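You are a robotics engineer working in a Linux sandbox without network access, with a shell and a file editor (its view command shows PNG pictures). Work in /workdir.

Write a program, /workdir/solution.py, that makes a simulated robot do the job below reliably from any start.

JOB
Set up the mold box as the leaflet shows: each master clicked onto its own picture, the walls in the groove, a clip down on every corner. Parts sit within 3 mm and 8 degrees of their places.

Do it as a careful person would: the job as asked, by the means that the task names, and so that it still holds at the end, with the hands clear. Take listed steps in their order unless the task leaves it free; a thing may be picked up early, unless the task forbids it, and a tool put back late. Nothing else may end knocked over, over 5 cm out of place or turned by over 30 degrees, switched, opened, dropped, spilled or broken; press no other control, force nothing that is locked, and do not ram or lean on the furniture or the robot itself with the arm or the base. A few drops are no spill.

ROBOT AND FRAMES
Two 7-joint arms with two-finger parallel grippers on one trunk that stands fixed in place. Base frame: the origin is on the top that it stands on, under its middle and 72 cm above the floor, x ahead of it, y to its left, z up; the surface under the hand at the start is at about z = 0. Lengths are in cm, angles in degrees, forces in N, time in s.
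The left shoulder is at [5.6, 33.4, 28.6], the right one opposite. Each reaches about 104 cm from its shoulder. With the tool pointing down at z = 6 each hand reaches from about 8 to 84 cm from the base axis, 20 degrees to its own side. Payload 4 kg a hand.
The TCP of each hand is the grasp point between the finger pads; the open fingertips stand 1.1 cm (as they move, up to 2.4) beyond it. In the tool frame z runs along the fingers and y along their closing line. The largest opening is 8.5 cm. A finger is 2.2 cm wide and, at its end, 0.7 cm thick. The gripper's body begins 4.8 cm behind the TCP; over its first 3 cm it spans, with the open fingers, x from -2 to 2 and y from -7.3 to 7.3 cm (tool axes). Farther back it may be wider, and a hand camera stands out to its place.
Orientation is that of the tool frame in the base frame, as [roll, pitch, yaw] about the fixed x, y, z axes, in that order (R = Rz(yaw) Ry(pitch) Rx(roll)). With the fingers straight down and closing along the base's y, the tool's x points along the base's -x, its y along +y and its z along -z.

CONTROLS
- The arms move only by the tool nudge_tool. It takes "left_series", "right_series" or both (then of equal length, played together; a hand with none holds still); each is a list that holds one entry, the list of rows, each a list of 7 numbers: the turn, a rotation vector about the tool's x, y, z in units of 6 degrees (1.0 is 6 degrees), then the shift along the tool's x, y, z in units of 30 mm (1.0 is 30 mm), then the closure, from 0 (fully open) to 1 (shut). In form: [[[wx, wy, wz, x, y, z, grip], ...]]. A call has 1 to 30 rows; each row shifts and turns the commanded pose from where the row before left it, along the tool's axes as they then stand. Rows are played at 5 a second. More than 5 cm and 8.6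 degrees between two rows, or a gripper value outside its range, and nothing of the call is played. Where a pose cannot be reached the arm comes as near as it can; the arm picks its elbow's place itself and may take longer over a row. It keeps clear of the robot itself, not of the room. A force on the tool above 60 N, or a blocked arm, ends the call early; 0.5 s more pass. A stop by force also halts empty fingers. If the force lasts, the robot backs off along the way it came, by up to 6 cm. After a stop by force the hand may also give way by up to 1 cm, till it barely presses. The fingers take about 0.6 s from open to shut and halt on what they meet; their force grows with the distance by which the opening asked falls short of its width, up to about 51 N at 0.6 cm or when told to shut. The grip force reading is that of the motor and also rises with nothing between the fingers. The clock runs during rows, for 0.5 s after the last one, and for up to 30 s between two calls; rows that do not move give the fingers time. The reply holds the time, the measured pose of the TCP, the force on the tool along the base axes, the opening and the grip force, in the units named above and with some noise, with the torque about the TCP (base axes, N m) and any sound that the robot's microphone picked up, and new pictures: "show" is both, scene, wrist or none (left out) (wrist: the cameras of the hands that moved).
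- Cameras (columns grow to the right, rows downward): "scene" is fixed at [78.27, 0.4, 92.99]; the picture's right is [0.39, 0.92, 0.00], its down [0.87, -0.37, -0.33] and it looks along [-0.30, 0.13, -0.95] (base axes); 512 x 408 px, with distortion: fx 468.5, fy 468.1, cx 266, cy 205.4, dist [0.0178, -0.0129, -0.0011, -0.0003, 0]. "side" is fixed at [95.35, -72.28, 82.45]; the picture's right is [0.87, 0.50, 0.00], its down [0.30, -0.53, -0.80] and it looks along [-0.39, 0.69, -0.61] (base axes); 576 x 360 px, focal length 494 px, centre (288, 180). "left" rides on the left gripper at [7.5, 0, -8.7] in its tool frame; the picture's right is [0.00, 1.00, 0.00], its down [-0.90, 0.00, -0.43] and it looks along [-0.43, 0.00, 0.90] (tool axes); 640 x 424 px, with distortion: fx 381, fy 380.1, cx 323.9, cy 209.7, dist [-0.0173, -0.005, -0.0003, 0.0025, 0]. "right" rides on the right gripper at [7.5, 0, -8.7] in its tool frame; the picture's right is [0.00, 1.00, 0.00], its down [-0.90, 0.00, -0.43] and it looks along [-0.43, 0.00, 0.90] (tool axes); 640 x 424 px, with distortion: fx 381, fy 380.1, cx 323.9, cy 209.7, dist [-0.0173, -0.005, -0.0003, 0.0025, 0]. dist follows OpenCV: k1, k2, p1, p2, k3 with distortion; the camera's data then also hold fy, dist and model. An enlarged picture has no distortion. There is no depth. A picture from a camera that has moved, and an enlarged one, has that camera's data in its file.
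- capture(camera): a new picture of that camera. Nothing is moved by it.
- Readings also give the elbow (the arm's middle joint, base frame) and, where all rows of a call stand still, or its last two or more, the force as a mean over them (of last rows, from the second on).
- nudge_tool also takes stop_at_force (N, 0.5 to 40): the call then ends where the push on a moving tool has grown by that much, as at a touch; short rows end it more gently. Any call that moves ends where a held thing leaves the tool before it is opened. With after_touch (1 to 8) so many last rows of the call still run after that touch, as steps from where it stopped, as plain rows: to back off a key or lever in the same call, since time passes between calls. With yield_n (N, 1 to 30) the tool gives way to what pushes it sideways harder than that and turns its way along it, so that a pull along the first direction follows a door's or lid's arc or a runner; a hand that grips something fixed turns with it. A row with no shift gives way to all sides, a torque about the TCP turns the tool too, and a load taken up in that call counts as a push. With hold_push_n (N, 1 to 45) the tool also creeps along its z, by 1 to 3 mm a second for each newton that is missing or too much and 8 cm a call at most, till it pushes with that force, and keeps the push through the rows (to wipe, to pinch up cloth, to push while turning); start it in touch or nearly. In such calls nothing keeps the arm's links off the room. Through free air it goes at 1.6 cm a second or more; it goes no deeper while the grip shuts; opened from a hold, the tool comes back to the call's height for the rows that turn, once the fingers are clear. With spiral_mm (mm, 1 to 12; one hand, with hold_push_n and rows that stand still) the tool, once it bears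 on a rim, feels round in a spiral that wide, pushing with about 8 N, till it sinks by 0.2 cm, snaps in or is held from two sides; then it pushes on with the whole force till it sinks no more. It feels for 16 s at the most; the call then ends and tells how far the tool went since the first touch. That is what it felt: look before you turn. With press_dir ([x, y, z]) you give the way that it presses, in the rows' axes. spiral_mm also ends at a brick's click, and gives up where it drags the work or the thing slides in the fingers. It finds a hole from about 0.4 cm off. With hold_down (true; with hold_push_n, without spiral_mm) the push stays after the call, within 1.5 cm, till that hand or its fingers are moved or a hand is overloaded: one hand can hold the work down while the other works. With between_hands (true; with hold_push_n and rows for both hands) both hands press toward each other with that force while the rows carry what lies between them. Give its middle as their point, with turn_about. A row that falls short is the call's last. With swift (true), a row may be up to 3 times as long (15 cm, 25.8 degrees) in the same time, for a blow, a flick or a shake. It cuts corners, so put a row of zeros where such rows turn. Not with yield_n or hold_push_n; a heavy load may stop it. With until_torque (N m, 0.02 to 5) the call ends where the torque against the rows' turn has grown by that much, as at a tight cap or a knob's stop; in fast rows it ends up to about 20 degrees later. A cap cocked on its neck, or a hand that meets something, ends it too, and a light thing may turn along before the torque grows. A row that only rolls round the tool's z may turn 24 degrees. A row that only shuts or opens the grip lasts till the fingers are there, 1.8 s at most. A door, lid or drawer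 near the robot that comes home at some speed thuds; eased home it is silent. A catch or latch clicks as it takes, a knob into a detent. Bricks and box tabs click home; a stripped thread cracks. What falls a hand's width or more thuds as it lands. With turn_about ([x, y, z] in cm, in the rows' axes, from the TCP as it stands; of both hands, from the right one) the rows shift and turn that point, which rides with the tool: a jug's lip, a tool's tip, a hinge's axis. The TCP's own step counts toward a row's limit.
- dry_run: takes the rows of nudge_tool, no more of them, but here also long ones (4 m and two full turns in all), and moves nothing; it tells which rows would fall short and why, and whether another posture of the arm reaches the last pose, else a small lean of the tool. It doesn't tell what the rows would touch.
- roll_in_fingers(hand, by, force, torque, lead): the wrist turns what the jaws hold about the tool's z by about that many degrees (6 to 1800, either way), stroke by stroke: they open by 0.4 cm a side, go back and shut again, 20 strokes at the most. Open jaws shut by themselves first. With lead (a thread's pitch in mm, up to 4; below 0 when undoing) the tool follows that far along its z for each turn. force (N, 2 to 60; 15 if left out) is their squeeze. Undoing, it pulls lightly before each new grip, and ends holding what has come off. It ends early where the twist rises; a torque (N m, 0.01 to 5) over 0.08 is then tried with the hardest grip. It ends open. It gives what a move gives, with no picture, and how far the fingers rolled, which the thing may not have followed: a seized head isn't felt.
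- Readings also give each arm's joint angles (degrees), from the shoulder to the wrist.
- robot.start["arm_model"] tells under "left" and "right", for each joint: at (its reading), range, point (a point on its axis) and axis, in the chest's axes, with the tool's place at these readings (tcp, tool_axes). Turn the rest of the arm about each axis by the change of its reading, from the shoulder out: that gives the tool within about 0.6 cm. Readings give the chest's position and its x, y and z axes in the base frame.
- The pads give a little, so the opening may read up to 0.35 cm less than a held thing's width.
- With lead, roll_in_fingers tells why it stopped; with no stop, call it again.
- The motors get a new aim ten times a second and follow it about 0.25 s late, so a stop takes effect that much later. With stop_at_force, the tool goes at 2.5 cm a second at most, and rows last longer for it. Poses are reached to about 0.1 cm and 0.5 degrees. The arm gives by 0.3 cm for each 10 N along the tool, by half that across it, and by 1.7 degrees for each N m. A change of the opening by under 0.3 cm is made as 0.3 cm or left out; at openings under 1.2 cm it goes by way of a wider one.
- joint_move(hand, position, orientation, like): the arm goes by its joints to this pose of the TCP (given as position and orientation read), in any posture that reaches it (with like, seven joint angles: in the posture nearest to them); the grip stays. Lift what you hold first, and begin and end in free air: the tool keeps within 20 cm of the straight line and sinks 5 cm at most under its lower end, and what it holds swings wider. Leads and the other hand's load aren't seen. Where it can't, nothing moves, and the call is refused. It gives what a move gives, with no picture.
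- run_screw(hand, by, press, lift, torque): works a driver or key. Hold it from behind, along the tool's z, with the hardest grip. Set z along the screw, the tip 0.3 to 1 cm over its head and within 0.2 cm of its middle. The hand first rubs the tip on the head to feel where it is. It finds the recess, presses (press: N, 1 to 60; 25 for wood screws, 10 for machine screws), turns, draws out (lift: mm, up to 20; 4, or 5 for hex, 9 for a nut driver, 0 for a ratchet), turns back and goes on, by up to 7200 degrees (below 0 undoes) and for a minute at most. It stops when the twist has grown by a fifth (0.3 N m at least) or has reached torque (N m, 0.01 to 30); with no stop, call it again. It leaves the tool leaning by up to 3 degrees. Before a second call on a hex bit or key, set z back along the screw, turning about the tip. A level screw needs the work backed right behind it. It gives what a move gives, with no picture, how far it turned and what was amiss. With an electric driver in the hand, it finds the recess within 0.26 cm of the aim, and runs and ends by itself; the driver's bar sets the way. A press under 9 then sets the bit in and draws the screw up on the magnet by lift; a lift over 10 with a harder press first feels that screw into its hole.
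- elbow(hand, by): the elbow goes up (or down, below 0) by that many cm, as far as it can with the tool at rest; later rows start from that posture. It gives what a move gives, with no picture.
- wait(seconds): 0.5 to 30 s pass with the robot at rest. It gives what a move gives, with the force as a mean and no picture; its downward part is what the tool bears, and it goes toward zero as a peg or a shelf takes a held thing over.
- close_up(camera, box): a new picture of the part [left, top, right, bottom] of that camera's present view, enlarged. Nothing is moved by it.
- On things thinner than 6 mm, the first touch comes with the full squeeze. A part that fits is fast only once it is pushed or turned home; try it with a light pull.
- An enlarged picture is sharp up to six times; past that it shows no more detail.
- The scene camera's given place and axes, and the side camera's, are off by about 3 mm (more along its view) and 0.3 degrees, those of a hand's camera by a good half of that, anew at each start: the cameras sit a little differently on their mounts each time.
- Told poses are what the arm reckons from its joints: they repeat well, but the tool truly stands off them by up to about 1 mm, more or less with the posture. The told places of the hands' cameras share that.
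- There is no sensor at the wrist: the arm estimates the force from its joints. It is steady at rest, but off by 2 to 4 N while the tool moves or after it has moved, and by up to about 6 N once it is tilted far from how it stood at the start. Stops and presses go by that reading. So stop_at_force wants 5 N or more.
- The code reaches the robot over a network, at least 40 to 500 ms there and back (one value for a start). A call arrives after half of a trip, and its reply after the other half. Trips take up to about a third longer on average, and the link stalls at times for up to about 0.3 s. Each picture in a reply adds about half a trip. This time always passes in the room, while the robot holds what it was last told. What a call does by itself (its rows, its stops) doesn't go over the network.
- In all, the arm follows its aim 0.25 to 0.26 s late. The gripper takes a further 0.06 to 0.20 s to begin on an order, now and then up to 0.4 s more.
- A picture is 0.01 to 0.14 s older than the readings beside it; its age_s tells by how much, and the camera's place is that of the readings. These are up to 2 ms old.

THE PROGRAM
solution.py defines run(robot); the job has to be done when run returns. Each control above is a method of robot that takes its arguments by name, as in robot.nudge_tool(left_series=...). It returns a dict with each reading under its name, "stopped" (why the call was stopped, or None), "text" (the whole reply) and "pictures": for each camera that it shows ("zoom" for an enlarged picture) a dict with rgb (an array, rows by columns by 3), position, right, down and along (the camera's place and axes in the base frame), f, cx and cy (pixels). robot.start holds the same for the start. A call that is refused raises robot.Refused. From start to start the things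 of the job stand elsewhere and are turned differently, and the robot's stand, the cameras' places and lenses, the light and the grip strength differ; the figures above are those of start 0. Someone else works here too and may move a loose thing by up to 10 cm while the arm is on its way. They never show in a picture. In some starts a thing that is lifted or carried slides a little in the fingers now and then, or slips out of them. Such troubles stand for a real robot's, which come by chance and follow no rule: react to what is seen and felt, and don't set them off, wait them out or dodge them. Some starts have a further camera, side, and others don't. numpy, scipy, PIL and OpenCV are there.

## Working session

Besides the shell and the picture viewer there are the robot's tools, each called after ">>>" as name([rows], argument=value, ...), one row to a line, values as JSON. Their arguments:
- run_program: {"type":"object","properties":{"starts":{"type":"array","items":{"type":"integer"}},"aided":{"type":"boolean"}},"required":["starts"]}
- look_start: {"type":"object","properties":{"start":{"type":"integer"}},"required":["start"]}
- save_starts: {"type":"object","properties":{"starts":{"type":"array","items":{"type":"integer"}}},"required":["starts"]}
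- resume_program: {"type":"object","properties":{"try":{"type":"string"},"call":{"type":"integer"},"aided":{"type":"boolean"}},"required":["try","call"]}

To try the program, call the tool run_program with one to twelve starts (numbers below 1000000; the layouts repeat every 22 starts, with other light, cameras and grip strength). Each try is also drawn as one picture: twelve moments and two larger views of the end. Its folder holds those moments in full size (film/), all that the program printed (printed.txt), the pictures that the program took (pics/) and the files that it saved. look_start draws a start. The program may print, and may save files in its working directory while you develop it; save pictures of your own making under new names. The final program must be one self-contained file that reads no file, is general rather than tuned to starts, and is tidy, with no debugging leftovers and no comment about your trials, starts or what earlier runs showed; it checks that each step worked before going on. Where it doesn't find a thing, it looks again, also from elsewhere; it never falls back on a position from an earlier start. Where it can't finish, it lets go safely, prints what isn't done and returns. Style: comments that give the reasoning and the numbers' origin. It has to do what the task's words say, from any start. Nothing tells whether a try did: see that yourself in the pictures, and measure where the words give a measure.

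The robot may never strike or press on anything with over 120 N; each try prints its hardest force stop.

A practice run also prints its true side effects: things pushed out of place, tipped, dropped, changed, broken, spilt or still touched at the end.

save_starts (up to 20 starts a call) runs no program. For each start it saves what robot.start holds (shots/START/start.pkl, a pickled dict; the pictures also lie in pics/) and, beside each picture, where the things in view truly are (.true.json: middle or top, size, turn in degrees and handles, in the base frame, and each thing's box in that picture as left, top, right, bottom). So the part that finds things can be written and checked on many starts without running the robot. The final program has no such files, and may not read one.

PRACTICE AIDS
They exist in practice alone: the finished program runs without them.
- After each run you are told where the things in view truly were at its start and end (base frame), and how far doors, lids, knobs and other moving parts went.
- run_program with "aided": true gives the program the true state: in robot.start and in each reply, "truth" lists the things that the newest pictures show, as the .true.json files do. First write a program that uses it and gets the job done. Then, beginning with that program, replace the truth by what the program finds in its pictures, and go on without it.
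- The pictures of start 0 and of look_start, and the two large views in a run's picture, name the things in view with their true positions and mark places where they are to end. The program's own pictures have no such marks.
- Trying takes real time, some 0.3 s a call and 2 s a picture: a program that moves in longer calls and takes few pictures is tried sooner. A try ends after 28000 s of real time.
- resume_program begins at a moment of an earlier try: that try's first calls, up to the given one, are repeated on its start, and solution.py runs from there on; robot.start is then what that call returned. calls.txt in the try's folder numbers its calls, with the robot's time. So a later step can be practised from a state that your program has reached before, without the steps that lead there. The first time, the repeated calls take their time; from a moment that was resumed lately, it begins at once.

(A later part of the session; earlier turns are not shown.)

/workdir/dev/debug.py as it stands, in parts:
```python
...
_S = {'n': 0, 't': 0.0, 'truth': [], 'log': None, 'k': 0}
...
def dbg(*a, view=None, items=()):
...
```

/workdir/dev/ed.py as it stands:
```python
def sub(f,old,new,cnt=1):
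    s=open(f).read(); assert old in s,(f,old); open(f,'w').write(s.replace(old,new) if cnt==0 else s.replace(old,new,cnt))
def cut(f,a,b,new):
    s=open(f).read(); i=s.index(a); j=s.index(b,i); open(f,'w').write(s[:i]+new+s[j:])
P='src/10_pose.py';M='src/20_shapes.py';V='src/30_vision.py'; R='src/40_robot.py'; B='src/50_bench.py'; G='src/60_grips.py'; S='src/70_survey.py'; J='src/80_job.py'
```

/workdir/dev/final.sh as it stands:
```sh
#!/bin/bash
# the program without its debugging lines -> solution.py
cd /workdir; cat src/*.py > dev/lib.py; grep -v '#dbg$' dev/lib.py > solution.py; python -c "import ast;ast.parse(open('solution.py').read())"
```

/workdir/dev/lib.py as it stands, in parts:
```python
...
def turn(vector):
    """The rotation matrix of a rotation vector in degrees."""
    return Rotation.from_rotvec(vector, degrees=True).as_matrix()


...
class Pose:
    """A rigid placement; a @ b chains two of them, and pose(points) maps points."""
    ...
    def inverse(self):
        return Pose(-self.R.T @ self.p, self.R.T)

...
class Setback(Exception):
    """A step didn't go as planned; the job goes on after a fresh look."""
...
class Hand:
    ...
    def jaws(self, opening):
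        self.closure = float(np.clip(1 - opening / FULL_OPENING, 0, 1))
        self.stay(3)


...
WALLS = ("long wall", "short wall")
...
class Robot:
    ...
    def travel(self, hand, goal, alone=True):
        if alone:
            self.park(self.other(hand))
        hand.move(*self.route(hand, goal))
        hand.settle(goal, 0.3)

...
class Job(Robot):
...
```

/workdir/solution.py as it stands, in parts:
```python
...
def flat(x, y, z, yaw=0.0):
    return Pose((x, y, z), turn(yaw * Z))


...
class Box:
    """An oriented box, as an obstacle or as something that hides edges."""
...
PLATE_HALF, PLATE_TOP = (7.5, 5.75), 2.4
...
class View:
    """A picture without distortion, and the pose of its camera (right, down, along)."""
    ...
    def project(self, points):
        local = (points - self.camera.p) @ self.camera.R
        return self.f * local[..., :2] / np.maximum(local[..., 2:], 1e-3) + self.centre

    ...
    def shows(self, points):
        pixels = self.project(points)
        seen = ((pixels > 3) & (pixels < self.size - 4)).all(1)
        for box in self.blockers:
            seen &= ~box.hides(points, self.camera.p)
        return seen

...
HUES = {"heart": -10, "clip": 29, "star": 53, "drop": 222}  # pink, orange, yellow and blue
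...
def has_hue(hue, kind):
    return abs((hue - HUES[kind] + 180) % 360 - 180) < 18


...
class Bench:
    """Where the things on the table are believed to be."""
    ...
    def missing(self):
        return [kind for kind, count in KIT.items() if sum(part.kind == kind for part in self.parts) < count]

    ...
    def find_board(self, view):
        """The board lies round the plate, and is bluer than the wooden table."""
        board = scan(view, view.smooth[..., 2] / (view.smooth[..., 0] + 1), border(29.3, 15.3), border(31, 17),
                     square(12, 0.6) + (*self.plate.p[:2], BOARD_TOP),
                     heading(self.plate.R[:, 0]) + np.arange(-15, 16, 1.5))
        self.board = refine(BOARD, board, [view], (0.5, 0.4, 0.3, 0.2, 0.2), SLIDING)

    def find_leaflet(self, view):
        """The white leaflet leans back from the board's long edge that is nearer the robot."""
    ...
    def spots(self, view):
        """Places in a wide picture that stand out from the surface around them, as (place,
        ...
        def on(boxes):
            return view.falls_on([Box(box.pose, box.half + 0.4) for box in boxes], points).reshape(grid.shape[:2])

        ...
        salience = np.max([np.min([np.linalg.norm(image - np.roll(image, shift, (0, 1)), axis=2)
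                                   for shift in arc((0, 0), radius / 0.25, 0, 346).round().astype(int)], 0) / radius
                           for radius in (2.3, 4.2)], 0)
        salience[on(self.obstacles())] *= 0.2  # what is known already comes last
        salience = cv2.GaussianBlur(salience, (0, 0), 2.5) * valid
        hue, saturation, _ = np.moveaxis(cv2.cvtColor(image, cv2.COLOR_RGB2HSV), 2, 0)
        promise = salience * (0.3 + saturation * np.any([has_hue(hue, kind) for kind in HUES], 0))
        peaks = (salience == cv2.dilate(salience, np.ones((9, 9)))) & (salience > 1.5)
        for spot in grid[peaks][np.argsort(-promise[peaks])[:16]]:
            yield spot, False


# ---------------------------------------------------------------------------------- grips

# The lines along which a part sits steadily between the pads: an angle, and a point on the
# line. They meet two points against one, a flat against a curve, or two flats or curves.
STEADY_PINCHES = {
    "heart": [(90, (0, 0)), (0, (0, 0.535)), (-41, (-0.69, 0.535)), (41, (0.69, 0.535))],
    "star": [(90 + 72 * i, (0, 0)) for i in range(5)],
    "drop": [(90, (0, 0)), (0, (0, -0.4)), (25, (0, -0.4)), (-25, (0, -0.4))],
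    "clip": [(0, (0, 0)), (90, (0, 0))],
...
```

```bash
cd /workdir && grep -n "" runs/034_start3011/log.txt | sed -n 1,200p | grep -E "calibrated|spot|plate" | sed -n 1,70p | cut -c1-190; sed -n 1,75p src/40_robot.py
```

```text
1:#5 10s plate scene [(0.99), (0.99), (0.86)] 159 <-0.11 0.01 -0.69|0.0 0.0 -0.1> [o001]
2:#12 30s calibrated <0.03 -0.02 -0.14|0.1 -0.1 -0.0> <50.20 0.06 2.40|0.0 0.0 90.2> 0.9326850443086627 
3:#19 56s calibrated <0.09 -0.03 0.50|-0.1 0.1 0.0> <49.97 -0.04 2.40|0.0 0.0 90.0> 0.97591848275456 
4:#21 67s plate scene [(0.32), (0.99), (0.86)] 159 <0.53 -0.11 -0.69|0.0 0.0 -0.2> [o002]
5:#22 67s plate side [(0.58), (0.99), (0.87)] 138 <0.31 -0.11 -0.08|0.0 0.0 -0.0> [o003]
6:#25 67s spot scene [ 43.3 -19.6   3.4] (long wall, (0.7), 69, <43.51 -19.01 3.40|0.0 0.0 89.9>, TRUE [43.5, -19.0, 3.4] y90.0 t0) [o004]
7:#26 67s spot scene [ 50.2 -19.3   3.4] (long wall, (0.67), 68, <50.50 -19.02 3.40|0.0 0.0 89.8>, TRUE [50.5, -19.0, 3.4] y90.0 t0) [o005]
8:#27 67s spot scene [40.6 22.6  3.4] (short wall, (0.62), 44, <44.04 22.41 3.40|0.0 -0.0 0.2>, TRUE [44.0, 22.5, 3.4] y-180.0 t0) [o006]
9:#28 67s spot scene [40.3 15.4  3.4] (short wall, (0.72), 44, <43.99 15.43 3.40|-0.0 0.0 -179.9>, TRUE [44.0, 15.5, 3.4] y-180.0 t0) [o007]
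10:#29 67s spot scene [54.6 17.3  2. ] (clip, (0.79), 21, <54.54 17.35 1.80|0.0 -0.0 104.5>, TRUE [54.6, 17.4, 1.8] y-75.0 t0) [o008]
11:#30 67s spot scene [34.3 -6.5  2. ] (clip, (0.82), 23, <34.41 -6.52 1.80|-0.0 0.0 -3.2>, TRUE [34.4, -6.5, 1.8] y-3.0 t0) [o009]
12:#31 67s spot scene [60.3 31.   2. ] (clip, (0.87), 22, <60.20 31.01 1.32|-20.1 -36.3 -55.2>, TRUE [60.3, 31.1, 1.3] y32.0 t39) [o010]
13:#32 67s spot scene [ 63.8 -25.2   2. ] (star, (0.94), 18, <63.96 -25.12 1.55|-0.0 0.0 123.4>, TRUE [63.9, -25.2, 1.6] y123.0 t0) [o011]
14:#33 67s spot scene [ 39.3 -19.7   2. ] (drop, (0.92), 13, <39.01 -19.23 1.55|0.0 0.0 48.6>, TRUE [39.0, -19.1, 1.6] y49.0 t0) [o012]
15:#34 67s spot scene [ 64.3 -14.    2. ] (heart, (0.97), 14, <63.96 -13.94 1.55|-0.0 -0.0 -130.6>, TRUE [63.9, -13.8, 1.6] y-131.0 t0) [o013]
16:#35 67s spot scene [66.3 11.8  2. ] (clip, (0.8), 23, <66.74 11.63 1.30|64.4 76.4 76.4>, TRUE [66.8, 11.7, 1.3] y100.0 t90) [o014]
28:#59 170s plate right [(0.98), (0.98), (0.98)] 106 <0.01 0.01 0.00|0.0 0.0 -0.0> [o021]
32:#71 188s plate right [(0.98), (0.98), (0.98)] 112 <-0.02 -0.04 0.00|0.0 0.0 0.0> [o023]
55:#115 269s plate scene [(0.96), (0.96), (0.96)] 151 <0.02 0.03 0.00|0.0 0.0 -0.0> [o032]
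56:#117 273s plate left [(0.95), (0.95), (0.95)] 150 <0.08 -0.24 0.00|0.0 0.0 0.2> [o033]
58:#120 279s plate left [(0.95), (0.95), (0.95)] 150 <0.02 -0.00 0.00|0.0 0.0 -0.1> [o035]
60:#123 284s plate left [(0.95), (0.95), (0.95)] 147 <-0.03 0.02 0.00|0.0 0.0 0.0> [o037]
75:#142 324s plate scene [(0.57), (0.96), (0.96)] 160 <-0.07 0.22 0.00|0.0 0.0 -0.1> [o050]
85:#153 324s spot scene [63.6  5.8  2. ] (heart, (0.51), 15, <63.72 5.52 1.55|0.0 -0.0 -139.1>, TRUE [47.9, -6.1, 3.0] y140.0 t0) [o060]
86:#154 324s spot scene [65.8 13.8  2. ] None [o061]
87:#155 324s spot scene [63.6 -5.5  2. ] (heart, (0.41), 16, <63.72 -5.33 1.89|-71.5 -151.1 -18.2>, TRUE [47.9, -6.1, 3.0] y140.0 t0) [o062]
88:#156 324s spot scene [58.3 30.   2. ] None [o063]
89:#157 324s spot scene [65.6  8.8  2. ] None [o064]
90:#158 324s spot scene [50.3  3.5  2. ] None [o065]
91:#159 324s spot scene [75.1 41.8  2. ] None [o066]
92:#160 324s spot scene [63.6 30.   2. ] None [o067]
93:#161 324s spot scene [65.1 12.   2. ] None [o068]
94:#162 324s spot scene [45.8 30.3  2. ] None [o069]
95:#163 324s spot scene [ 50.8 -29.7   2. ] None [o070]
96:#165 324s spot side [ 75.1 -28.7   2. ] None [o071]
97:#166 324s spot side [ 74.3 -40.    2. ] None [o072]
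98:#167 324s spot side [ 75.1 -36.7   2. ] None [o073]
99:#168 324s spot side [ 75.1 -15.7   2. ] None [o074]
100:#169 324s spot side [63.8 30.8  2. ] None [o075]
101:#170 324s spot side [75.1 26.5  2. ] None [o076]
102:#171 324s spot side [66.3 14.5  2. ] None [o077]
103:#172 324s spot side [75.1 23.3  2. ] None [o078]
104:#173 324s spot side [52.6 31.   2. ] None [o079]
105:#174 324s spot side [48.3 31.   2. ] None [o080]
106:#175 324s spot side [56.8 30.8  2. ] None [o081]
107:#176 324s spot side [64.1  6.3  2. ] (heart, (0.4), 15, <64.03 6.17 1.55|-0.0 -0.0 135.5>, TRUE [47.9, -6.1, 3.0] y140.0 t0) [o082]
108:#179 395s spot left [65.8 11.5  2. ] (clip, (0.74), 38, <66.97 11.67 1.30|64.3 76.5 76.5>, TRUE [66.8, 11.7, 1.3] y100.0 t90) [o083]
109:#180 395s spot left [54.8 17.5  2. ] (clip, (0.84), 24, <54.78 17.36 1.80|0.0 -0.0 104.5>, TRUE [54.6, 17.4, 1.8] y-75.0 t0) [o084]
110:#181 395s spot left [65.3 13.8  2. ] None [o085]
111:#182 395s spot left [63.3  5.5  2. ] (heart, (0.42), 17, <63.51 5.44 1.92|-162.5 71.6 29.3>, TRUE [47.9, -6.1, 3.0] y140.0 t0) [o086]
112:#183 395s spot left [63.3 -5.5  2. ] (heart, (0.37), 15, <62.95 -4.54 2.50|68.9 69.8 69.8>, TRUE [47.9, -6.1, 3.0] y140.0 t0) [o087]
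113:#184 395s spot left [65.1  8.8  2. ] None [o088]
114:#185 395s spot left [ 70.8 -15.7   2. ] None [o089]
115:#186 395s spot left [ 61.3 -29.2   2. ] None [o090]
116:#187 395s spot left [71.1 -7.7  2. ] None [o091]
117:#188 395s spot left [73.1  5.   2. ] None [o092]
118:#189 395s spot left [ 68.1 -10.5   2. ] None [o093]
119:#190 395s spot left [50.6  3.8  2. ] None [o094]
120:#191 395s spot left [65.1 -9.7  2. ] None [o095]
121:#192 395s spot left [ 73.8 -15.2   2. ] None [o096]
122:#193 395s spot left [ 64.8 -12.5   2. ] None [o097]
123:#196 434s spot left [72.8  0.5  2. ] None [o098]
124:#197 434s spot left [34.8 -6.7  2. ] (clip, (0.85), 19, <34.63 -6.54 1.80|0.0 0.0 -93.1>, TRUE [34.4, -6.5, 1.8] y-3.0 t0) [o099]
125:#198 434s spot left [75.1  3.3  2. ] None [o100]
126:#199 434s spot left [70.1 -3.5  2. ] None [o101]
127:#200 434s spot left [70.1  3.3  2. ] None [o102]
128:#201 434s spot left [53.1 17.   2. ] None [o103]
129:#202 434s spot left [64.6 13.5  2. ] None [o104]
130:#203 434s spot left [ 39.6 -19.5   2. ] (drop, (0.94), 11, <39.28 -19.30 1.55|-0.0 0.0 48.9>, TRUE [39.0, -19.1, 1.6] y49.0 t0) [o105]
131:#204 434s spot left [62.8 -5.2  2. ] (heart, (0.54), 13, <62.51 -4.35 2.51|-153.1 -42.8 55.4>, TRUE [47.9, -6.1, 3.0] y140.0 t0) [o106]

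# ---------------------------------------------------------------------------------- robot

class Setback(Exception):
    """A step didn't go as planned; the job goes on after a fresh look."""


FULL_OPENING = 8.5
WRIST = 28.0  # from the TCP back to the wrist's joints
UPPER_ARM, FOREARM = 42.1, 31.4


def fingertip(opening):
    """How far the fingertips stand beyond the TCP; each swings on a link 5.75 cm long."""
    return np.sqrt(5.75 ** 2 - (opening / 2 - 0.55) ** 2) - 3.3


def fingers(narrow, wide):
    """Boxes in the tool frame around pads, finger ends and links, between two openings."""
    tip, inner, outer = fingertip(narrow), narrow / 2, wide / 2
    return [box for s in (-1, 1) for box in (
        Box.between((-1.1, s * inner, tip - 3.75), (1.1, s * (outer + 0.7), tip)),
        Box.between((-0.8, s * inner, tip - 3.75), (0.8, s * (outer + 1.35), tip - 0.55)),
        Box.between((-2.0, s * inner, -7.8), (2.0, s * (outer + 3.2), tip - 3.75)))]


HAND_BODY = [Box.between((-4.6, -4.6, -WRIST - 4), (4.6, 4.6, -5.5)),
             Box.between((-7.0, -3.5, -13.0), (0.0, 3.5, -7.0)),
             Box.between((0.0, -4.6, -18.0), (10.5, 4.6, -6.5))]  # the camera


def tool_axes(yaw, lean=(0, 0, 0)):
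    return turn(lean) @ turn(yaw * Z) @ DOWN


def yaw_and_lean(R):
    lean = swing(-Z, R[:, 2])
    return heading((turn(-lean) @ R @ DOWN)[:, 0]), lean


def rows_through(poses, closure):
    return [[*(turn_vector(a.R.T @ b.R) / 6).tolist(), *((b.p - a.p) @ a.R / 3).tolist(), closure]
            for a, b in zip(poses, poses[1:])]


class Camera:
    """A fixed camera, or with a hand the one that rides on it."""

    def __init__(self, robot, name, hand=None):
        self.robot, self.name, self.hand = robot, name, hand
        self.frame = View(robot.start["pictures"][name])
        self.mount = hand.pose.inverse() @ self.frame.told if hand else self.frame.told
        self.correction = Pose()

    def whole(self):
        return self.view(self.robot.capture(camera=self.name), self.name)

    def zoom(self, points, margin):
        """An enlarged picture that shows the points with margin cm around them."""
        self.frame.camera = self.hand.pose @ self.mount if self.hand else self.mount
        points = np.reshape(points, (-1, 3))
        pixels = self.frame.project(points)
        border = margin * self.frame.f / np.linalg.norm(points.mean(0) - self.frame.camera.p)
        box = np.clip([pixels.min(0) - border, pixels.max(0) + border], 0, self.frame.size)
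        if (box[1] - box[0]).min() < 12:
            return self.whole()
        return self.view(self.robot.close_up(camera=self.name, box=box.astype(int).ravel().tolist()), "zoom")

    def view(self, reply, name):
        view = View(reply["pictures"][name], self.correction)
        if self.hand:
            self.hand.correct(view.told @ self.mount.inverse())
            opening = self.hand.opening  # the pads overlap what they hold by about 1 mm each
            view.blockers = moved(fingers(opening - 0.25 * (opening > 1), opening), self.hand.pose)
        return view
```

```bash
cd /workdir && cp -r src /tmp/src_c9 && dev/final.sh && cp solution.py /tmp/solution_v034.py && cat > dev/s1.py <<'EOF'
import sys, json, glob, importlib.util, numpy as np, cv2
from PIL import Image
spec = importlib.util.spec_from_file_location('sol', sys.argv[1]); S = importlib.util.module_from_spec(spec); spec.loader.exec_module(S)
def load(p):
    d = json.load(open(p.replace('.png', '.json'))); d['rgb'] = np.array(Image.open(p).convert('RGB')); return d
run = 'runs/034_start3011/pics/'
b = S.Bench()
v = S.View(load(run + '031_scene.png'))
b.plate = S.flat(49.97, -0.04, 2.4, 90)
b.find_board(v); b.find_leaflet(v)
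import re
whole = sorted([p for p in glob.glob(run + '*.png') if 'zoom' not in p], key=lambda p: int(re.findall(r'(\d+)_', p.split('/')[-1])[0]))
for p in whole:
    n = int(p.split('/')[-1].split('_')[0])
    if not 140 < n < 280: continue
    v = S.View(load(p))
    sp = list(b.spots(v))
    true = np.array([47.9, -6.1, 3.0])
    d = [np.linalg.norm(v.project(s) - v.project(true)) / v.f * np.linalg.norm(true - v.camera.p) for s, w in sp if not w]
    print(p.split('/')[-1], 'shown', v.shows(true[None])[0], len(sp), 'rank', int(np.argmin(d)), 'dist', round(min(d), 1))
EOF
python dev/s1.py solution.py; cat runs/034_start3011/pics/152_scene.json; sed -n 75,86p runs/034_start3011/log.txt | cut -c1-200
```

```text
183_scene.png shown True 20 rank 5 dist 7.0
196_side.png shown True 20 rank 11 dist 5.4
211_left.png shown True 17 rank 2 dist 7.8
230_left.png shown True 20 rank 0 dist 14.1
249_right.png shown False 17 rank 15 dist 18.3
268_right.png shown True 18 rank 4 dist 6.3
#142 324s plate scene [(0.57), (0.96), (0.96)] 160 <-0.07 0.22 0.00|0.0 0.0 -0.1> [o050]
#143 324s sight scene long wall ((0.69), (0.85), <43.53 -19.00 3.40|-0.0 -0.0 90.0>, <0.00 -0.00 0.00|-0.0 -0.0 -0.0>) TRUE [43.5, -19.0, 3.4] y90.0 t0 [o051]
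#144 324s sight scene long wall ((0.66), (0.79), <50.51 -18.99 3.40|-0.0 -0.0 90.0>, <-0.00 -0.00 0.00|0.0 -0.0 0.0>) TRUE [50.5, -19.0, 3.4] y90.0 t0 [o052]
#145 324s sight scene short wall ((0.63), (0.58), <44.02 22.41 3.40|-0.0 -0.0 0.2>, <0.00 0.01 0.00|0.0 0.0 -0.1>) TRUE [44.0, 22.5, 3.4] y-180.0 t0 [o053]
#146 324s sight scene short wall ((0.73), (0.69), <43.97 15.45 3.40|-0.0 0.0 0.0>, <0.00 0.00 0.00|-0.0 0.0 -180.0>) TRUE [44.0, 15.5, 3.4] y-180.0 t0 [o054]
#147 324s sight scene clip ((0.8), 1, <54.55 17.35 1.80|0.0 -0.0 104.5>, <-0.00 -0.00 0.00|0.0 -0.0 -0.0>) TRUE [54.6, 17.4, 1.8] y-75.0 t0 [o055]
#148 324s sight scene clip ((0.83), 1, <34.41 -6.53 1.80|-0.0 0.0 -3.2>, <-0.00 0.00 0.00|-0.0 0.0 0.0>) TRUE [34.4, -6.5, 1.8] y-3.0 t0 [o056]
#149 324s sight scene clip ((0.86), 1, <60.21 31.01 1.32|-20.0 -36.1 -55.2>, <-0.00 0.00 -0.00|0.1 -0.0 -0.0>) TRUE [60.3, 31.1, 1.3] y32.0 t39 [o057]
#150 324s sight scene drop ((0.91), 1, <39.02 -19.23 1.55|-0.0 -0.0 48.7>, <0.00 -0.00 -0.00|-0.0 -0.0 0.0>) TRUE [39.0, -19.1, 1.6] y49.0 t0 [o058]
#151 324s sight scene clip ((0.79), 1, <66.75 11.63 1.30|64.4 76.4 76.4>, <0.00 0.00 0.00|-0.0 0.0 0.0>) TRUE [66.8, 11.7, 1.3] y100.0 t90 [o059]
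#153 324s spot scene [63.6  5.8  2. ] (heart, (0.51), 15, <63.72 5.52 1.55|0.0 -0.0 -139.1>, TRUE [47.9, -6.1, 3.0] y140.0 t0) [o060]
#154 324s spot scene [65.8 13.8  2. ] None [o061]cat: runs/034_start3011/pics/152_scene.json: No such file or directory
```

View /workdir/runs/034_start3011/pics/152_scene.png

```text
The path /workdir/runs/034_start3011/pics/152_scene.png does not exist. Please provide a valid path.
```

```bash
cd /workdir && cat > dev/s2.py <<'EOF'
exec(open('dev/s1.py').read().split('import re')[0])
ims = []
for n in ('183_scene', '211_left', '268_right'):
    v = S.View(load(run + n + '.png'))
    im = v.rgb[:, :, ::-1].copy()
    for i, (s, w) in enumerate(b.spots(v)):
        u = v.project(s).astype(int)
        cv2.circle(im, tuple(int(x) for x in u), 5, (0, 0, 255) if w else (0, 255, 0), 1)
    ims.append(cv2.resize(im, None, fx=424 / im.shape[0], fy=424 / im.shape[0]))
cv2.imwrite('view/a.png', np.hstack(ims))
EOF
python dev/s2.py solution.py
```

```text
(no output)
```

View /workdir/view/a.png

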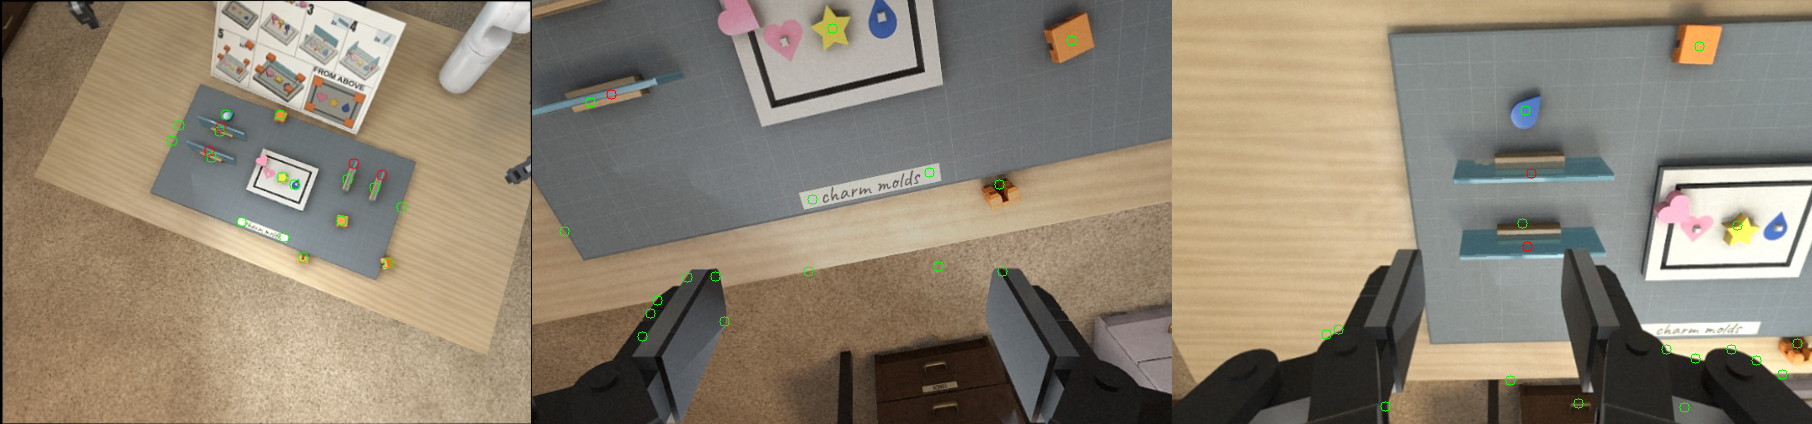

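```bash
cd /workdir && cat > /tmp/e.py <<'EOF'
from ed import *
sub(B, '''        for spot in grid[peaks][np.argsort(-promise[peaks])[:16]]:
            yield spot, False
''', '''        for spot in grid[peaks][np.argsort(-promise[peaks])[:16]]:
            yield spot, False
        # A part that has fallen among the plate's pictures hardly stands out, but has its colour.
        coloured = valid * (saturation > 0.15) * on([Box(self.plate, (PLATE_HALF[0] + 1.5, PLATE_HALF[1] + 1.5, 0))])
        for kind in HUES:
            depth = cv2.distanceTransform(coloured * has_hue(hue, kind), cv2.DIST_L2, 5) * 0.25  # cm into the patch
            depth = cv2.GaussianBlur(depth, (0, 0), 1)
            peaks = (depth == cv2.dilate(depth, np.ones((7, 7)))) & (depth > 0.45)
            for spot in grid[peaks][np.argsort(-depth[peaks])[:4]]:
                if kind in self.missing():
                    yield spot, False
''')
EOF
PYTHONPATH=dev:$PYTHONPATH python /tmp/e.py && dev/final.sh && python dev/s1.py solution.py && python dev/s2.py solution.py
```

```text
183_scene.png shown True 27 rank 16 dist 0.3
196_side.png shown True 26 rank 16 dist 0.1
211_left.png shown True 21 rank 17 dist 1.0
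230_left.png shown True 24 rank 16 dist 3.2
249_right.png shown False 17 rank 15 dist 18.3
268_right.png shown True 23 rank 16 dist 0.5
```

View /workdir/view/a.png

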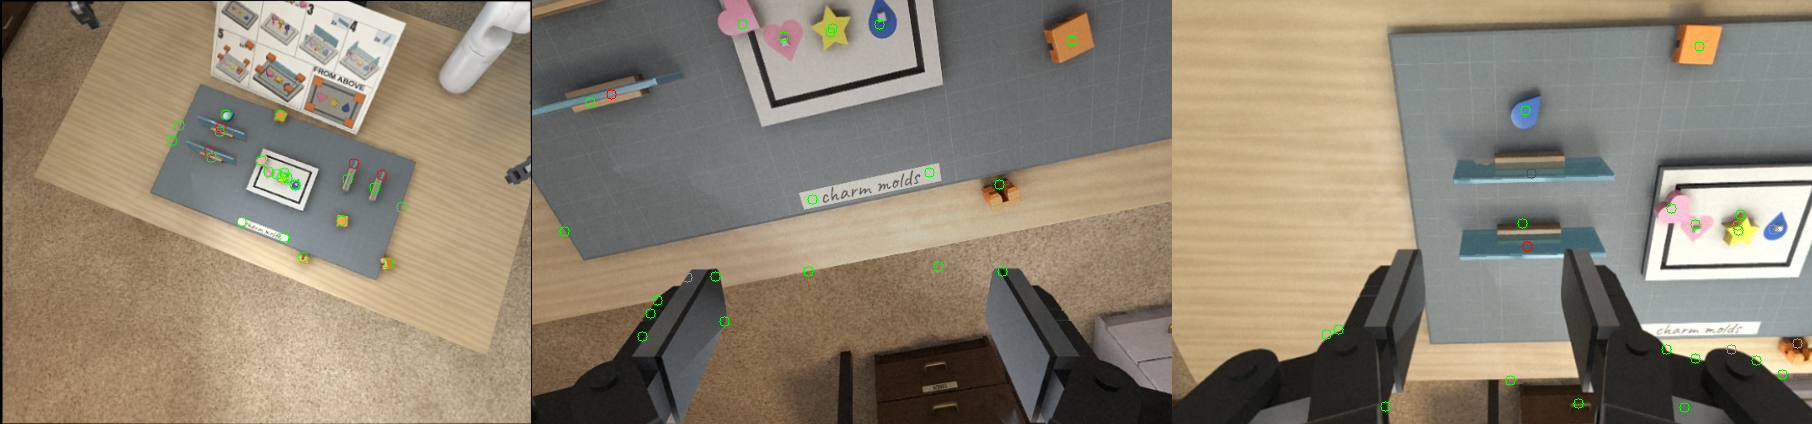

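```bash
cd /workdir && sed -n 75,230p src/40_robot.py; cat /tmp/strict.py; cat dev/build.sh dev/final.sh
```

```text
        return view


class Hand:
    """One arm. Its moves start from the measured pose, so a repeated move closes the loop."""

    def __init__(self, robot, side):
        self.robot, self.side = robot, side
        self.snapped = False
        self.error = Pose()
        self.note(robot.start)
        self.outward = 1 if side == "left" else -1
        self.shoulder = self.reply["chest position"] + np.array(self.reply["arm_model"][side]["point"][1])
        self.closure = 0.0
        self.parked = False
        self.load = None
        self.bumps = 0
        self.camera = Camera(robot, side, self)

    def reading(self, name):
        return np.array(self.reply[f"{self.side}_{name}"], float)

    def note(self, reply):
        self.reply = reply
        self.reckoned = Pose(self.reading("position"),
                             Rotation.from_euler("xyz", self.reading("orientation"), degrees=True).as_matrix())
        self.pose = Pose(self.reckoned.p + self.error.p, self.error.R @ self.reckoned.R)
        self.snapped |= "snap" in reply["text"] or "click" in reply["text"]

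    def correct(self, pose):
        """The readings and the camera's told pose differ by about 1 mm, with the posture. Things
        are measured by the camera, so the readings that follow are shifted to agree with it."""
        self.error = Pose(pose.p - self.reckoned.p, pose.R @ self.reckoned.R.T)
        self.pose = pose

    @property
    def opening(self):
        return float(self.reading("gripper_width"))

    def boxes(self, pose):
        """The room that the hand and its load take up in this pose."""
        boxes = fingers(self.opening, self.opening) + HAND_BODY
        if self.load:
            boxes.append(self.load.part.shape.box.moved(self.load.held))
        return moved(boxes, pose)

    def limbs(self, pose):
        """Upper arm and forearm as vectors, with the elbow straight up."""
        reach = pose.p - WRIST * pose.R[:, 2] - self.shoulder
        span = np.linalg.norm(reach)
        rise = np.arccos(min((UPPER_ARM ** 2 + span ** 2 - FOREARM ** 2) / (2 * UPPER_ARM * span), 0.999))
        upper = UPPER_ARM * turn(np.degrees(rise) * unit(np.cross(reach, Z))) @ unit(reach)
        return upper, reach - upper

    def upper_arm(self, pose):
        upper = self.limbs(pose)[0]
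        return Box(Pose(self.shoulder + 0.6 * upper, turn(swing(X, upper))), (0.4 * UPPER_ARM, 4, 4))

    def twist(self, pose, near=160):
        """The tool's turn about its own axis. The last joint reads about 160 less this."""
        twist = self.outward * heading(-self.limbs(pose)[1] @ pose.R)
        return (twist - near + 180) % 360 - 180 + near

    def strain(self, pose):
        """0 for a comfortable pose, 1 and more near a joint's limit, infinite beyond it."""
        upper, forearm = self.limbs(pose)
        # Each row: a measure, where it begins to be uncomfortable, and its limit.
        shares = [(value - easy) / (limit - easy) for value, easy, limit in (
            (np.linalg.norm(upper + forearm), 55, 72.5),
            (np.linalg.norm(upper + forearm), 38, 26),
            (abs(self.twist(pose) - 160), 110, 150),
            (angle_between(forearm, pose.R[:, 2]), 95, 114),
            (angle_between(forearm, pose.R[:, 2]), 30, 12))]
        return np.inf if max(shares) > 1 else 2 * (np.maximum(shares, 0) ** 2).sum()

    def facing(self, p, twist):
        """The pose with the fingers down at p and this twist."""
        return Pose(p, tool_axes(heading(p - self.shoulder) + self.outward * twist))

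    def path(self, stops, step=4.0, angle=8.0):
        """Poses from the present one through the stops, turning the way the last joint allows."""
        poses = [self.pose]
        twist = self.twist(self.pose, 160 - self.reading("joint angles")[6])
        for a, b in zip(poses + stops, stops):
            (yaw, lean), (end_yaw, end_lean) = yaw_and_lean(a.R), yaw_and_lean(b.R)

            def between(t, spin):
                return Pose(a.p + t * (b.p - a.p), tool_axes(yaw + t * spin, lean + t * (end_lean - lean)))

            spin, start = (end_yaw - yaw + 180) % 360 - 180, twist
            for t in (0.25, 0.5, 0.75, 1):
                twist = self.twist(between(t, spin), twist)
            if abs(twist - start) > 15:
                spin += self.outward * (self.twist(b) - twist)
                twist = self.twist(b)
            count = int(max(np.linalg.norm(b.p - a.p) / step,
                            (abs(spin) + np.linalg.norm(end_lean - lean)) / angle)) + 1
            poses += [between(t, spin) for t in np.linspace(0, 1, count + 1)[1:]]
        return poses

    def can_pass(self, *stops, alone=False):
        """Asks the robot whether the arm could go through these poses; with alone, as if the
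        other arm weren't there."""
        for coarseness in (1, 2, 4):
            rows = rows_through(self.path(list(stops), 15 * coarseness, 40 * coarseness), self.closure)
            if len(rows) <= 30:
                break
        try:
            text = self.robot.dry_run(**{f"{self.side}_series": [rows]})["text"]
        except self.robot.Refused:
            return True  # too long to be tried; each move checks its own arrival
        if "fall short" in text: dbg('  dry', self.side, D(stops[-1]), text[:230])  #dbg
        return "fall short" not in text or alone and "other arm" in text

    def play(self, rows, **options):
        """Plays rows and returns why they were stopped, or None."""
        self.parked = False
        for i in range(0, len(rows), 30):
            self.note(self.robot.nudge_tool(**{f"{self.side}_series": [rows[i:i + 30]]}, **options))
            if self.load and abs(self.opening - self.load.width) > 0.2:
                part = self.load.part
                part.keyed = part.kind != "star"
                if self.opening < 0.25:
                    self.load = None
                raise Setback(f"the {part.kind} slipped {'in' if self.load else 'out of'} the fingers")
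            if self.reply["stopped"]:
                return self.reply["stopped"]
        return None

    def stay(self, count, **options):
        return self.play([[0.0] * 6 + [self.closure]] * count, **options)

    def move(self, *stops, step=4.0):
        """A move through free air."""
        poses = self.path(list(stops), step)
        stopped = self.play(rows_through(poses + poses[-1:] * 2, self.closure))  # two rows to come to rest
        if stopped:
            self.bumps += 1
            raise Setback(f"the {self.side} arm was stopped: {stopped}")

    def settle(self, goal, within=0.03):
        """Repeats a move until the joints' friction no longer holds the tool off the goal."""
        for _ in range(5):
            if np.linalg.norm(goal.p - self.pose.p) < within and turned(goal, self.pose) < 15 * within:
                return
            self.move(goal)
        if np.linalg.norm(goal.p - self.pose.p) > within + 0.5 or turned(goal, self.pose) > 15 * within + 4:
            raise Setback(f"the {self.side} arm doesn't reach its goal")

    def feel(self, goal, force=7, step=0.3):
        """Goes slowly towards the goal, and tells whether it met something on the way."""
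        return self.play(rows_through(self.path([goal], step), self.closure), stop_at_force=force) is not None

    def jaws(self, opening):
        self.closure = float(np.clip(1 - opening / FULL_OPENING, 0, 1))
        self.stay(3)

SETBACKS = (Setback,)
#!/bin/bash
# usage: build.sh [extra files]  -> solution.py
cd /workdir; cat src/*.py "$@" > solution.py; cat src/*.py > dev/lib.py
#!/bin/bash
# the program without its debugging lines -> solution.py
cd /workdir; cat src/*.py > dev/lib.py; grep -v '#dbg$' dev/lib.py > solution.py; python -c "import ast;ast.parse(open('solution.py').read())"
```

```bash
cd /workdir && cat > /tmp/drop.py <<'EOF'

_insert = Job.insert
_dropped = set()
def _drop_insert(self, hand, seat):
    part = hand.load.part
    rng = np.random.default_rng(int(abs(self.bench.board.p[1]) * 1e4) + len(_dropped))
    if part.kind not in WALLS and part.kind not in _dropped and not _S.get('real'):
        _dropped.add(part.kind)
        for _ in range(100):
            xy = rng.uniform((-6.3, -4.5), (6.3, 4.5)) if part.kind != 'clip' else rng.uniform((-4.5, -2.8), (4.5, 2.8))
            if np.linalg.norm(xy - seat.p[:2]) > 2: break
        pose = self.bench.plate @ Pose((*xy, seat.p[2] + (2.5 if part.kind != 'clip' else 2.0)), turn(rng.uniform(-30, 30) * Z) @ seat.R)
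        self.travel(hand, pose @ hand.load.held.inverse())
        hand.load = None
        part.keyed = part.kind != 'star'
        hand.jaws(hand.opening + 1.5)
        dbg('DROPPED', part.kind, np.round(xy, 1))
        raise Setback('practice drop')
    return _insert(self, hand, seat)
Job.insert = _drop_insert
def too_many():
    _S['bad'] = _S.get('bad', 0) + 1
    return _S['bad'] >= 14
EOF
dev/build.sh dev/debug.py /tmp/strict.py
```

```text
(no output)
```

>>> run_program(starts=[3011], aided=true)

```text
start 3011: the program ran to its end; ended at 903 s after 472 calls; force stops 0; side effects: none; picture: runs/035_start3011/film.png
truly, at the start (base frame, cm): long wall middle [50.5, -19.0, 3.4], turned 90.0 degrees; long wall middle [43.5, -19.0, 3.4], turned 90.0 degrees; short wall middle [44.0, 15.5, 3.4], turned -180.0 degrees; short wall middle [44.0, 22.5, 3.4], turned -180.0 degrees; corner clip middle [34.4, -6.5, 1.8], turned -3.0 degrees; corner clip middle [66.8, 11.7, 1.3], turned 100.0 degrees; corner clip middle [60.3, 31.1, 1.3], turned 32.0 degrees; corner clip middle [54.6, 17.4, 1.8], turned -75.0 degrees; heart master middle [63.9, -13.8, 1.6], turned -131.0 degrees; star master middle [63.9, -25.2, 1.6], turned 123.0 degrees; drop master middle [39.0, -19.1, 1.6], turned 49.0 degrees; mold box leaflet middle [20.9, -7.2, 13.3], turned 87.0 degrees; mold base plate middle [50.0, 0.0, 2.0], turned 90.0 degrees; mold kit board middle [49.0, 0.0, 1.2], turned 90.0 degrees
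truly, at the end (base frame, cm): long wall middle [54.2, 0.0, 4.0], turned 90.0 degrees; long wall middle [45.7, -0.1, 4.0], turned 90.0 degrees; short wall middle [50.0, -6.0, 4.0], turned 0.0 degrees; short wall middle [49.9, 5.9, 4.0], turned -180.0 degrees; corner clip middle [45.7, -6.1, 6.2], turned -90.0 degrees; corner clip middle [54.2, 5.9, 6.2], turned 0.0 degrees; corner clip middle [54.3, -6.0, 6.2], turned -180.0 degrees; corner clip middle [45.7, 5.9, 6.2], turned -180.0 degrees; heart master middle [50.1, -3.7, 3.0], turned 90.0 degrees; star master middle [49.8, 0.0, 3.0], turned 90.0 degrees; drop master middle [49.9, 3.7, 3.0], turned 90.0 degrees
```

```bash
cd /workdir && python dev/odd.py 035_start3011 | grep -v " teal \| plan \| dry " | cut -c1-200; dev/build.sh dev/debug.py /tmp/strict.py /tmp/drop.py
```

```text
== 035_start3011
#129 289s rested drop <-0.03 0.05 -0.10|-0.2 0.2 0.0> TRUE [37.8, -0.1, 1.6] y90.0 t0
#376 728s load 0.84 <-0.08 -0.00 0.39|0.3 2.4 -0.7> 2.6 TRUE [58.0, 23.6, 4.5] y-179.0 t7 <58.13 23.80 4.57|6.0 -5.2 90.5> [o088]
#378 735s rested clip <0.06 -0.08 -0.12|0.2 -0.0 0.2> TRUE [57.8, 23.9, 1.9] y-180.0 t5
#427 828s rested clip <-0.26 -0.06 0.09|0.1 0.6 0.3> TRUE [60.1, 15.2, 2.1] y0.0 t20
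press [20, 23, 21, 13, 14, 13, 14, 20, 17, 12, 17] low [0.17, 0.11, 0.09, -0.01, -0.04, -0.01, 0.03, 0.21, 0.27, 0.3, 0.26]
```

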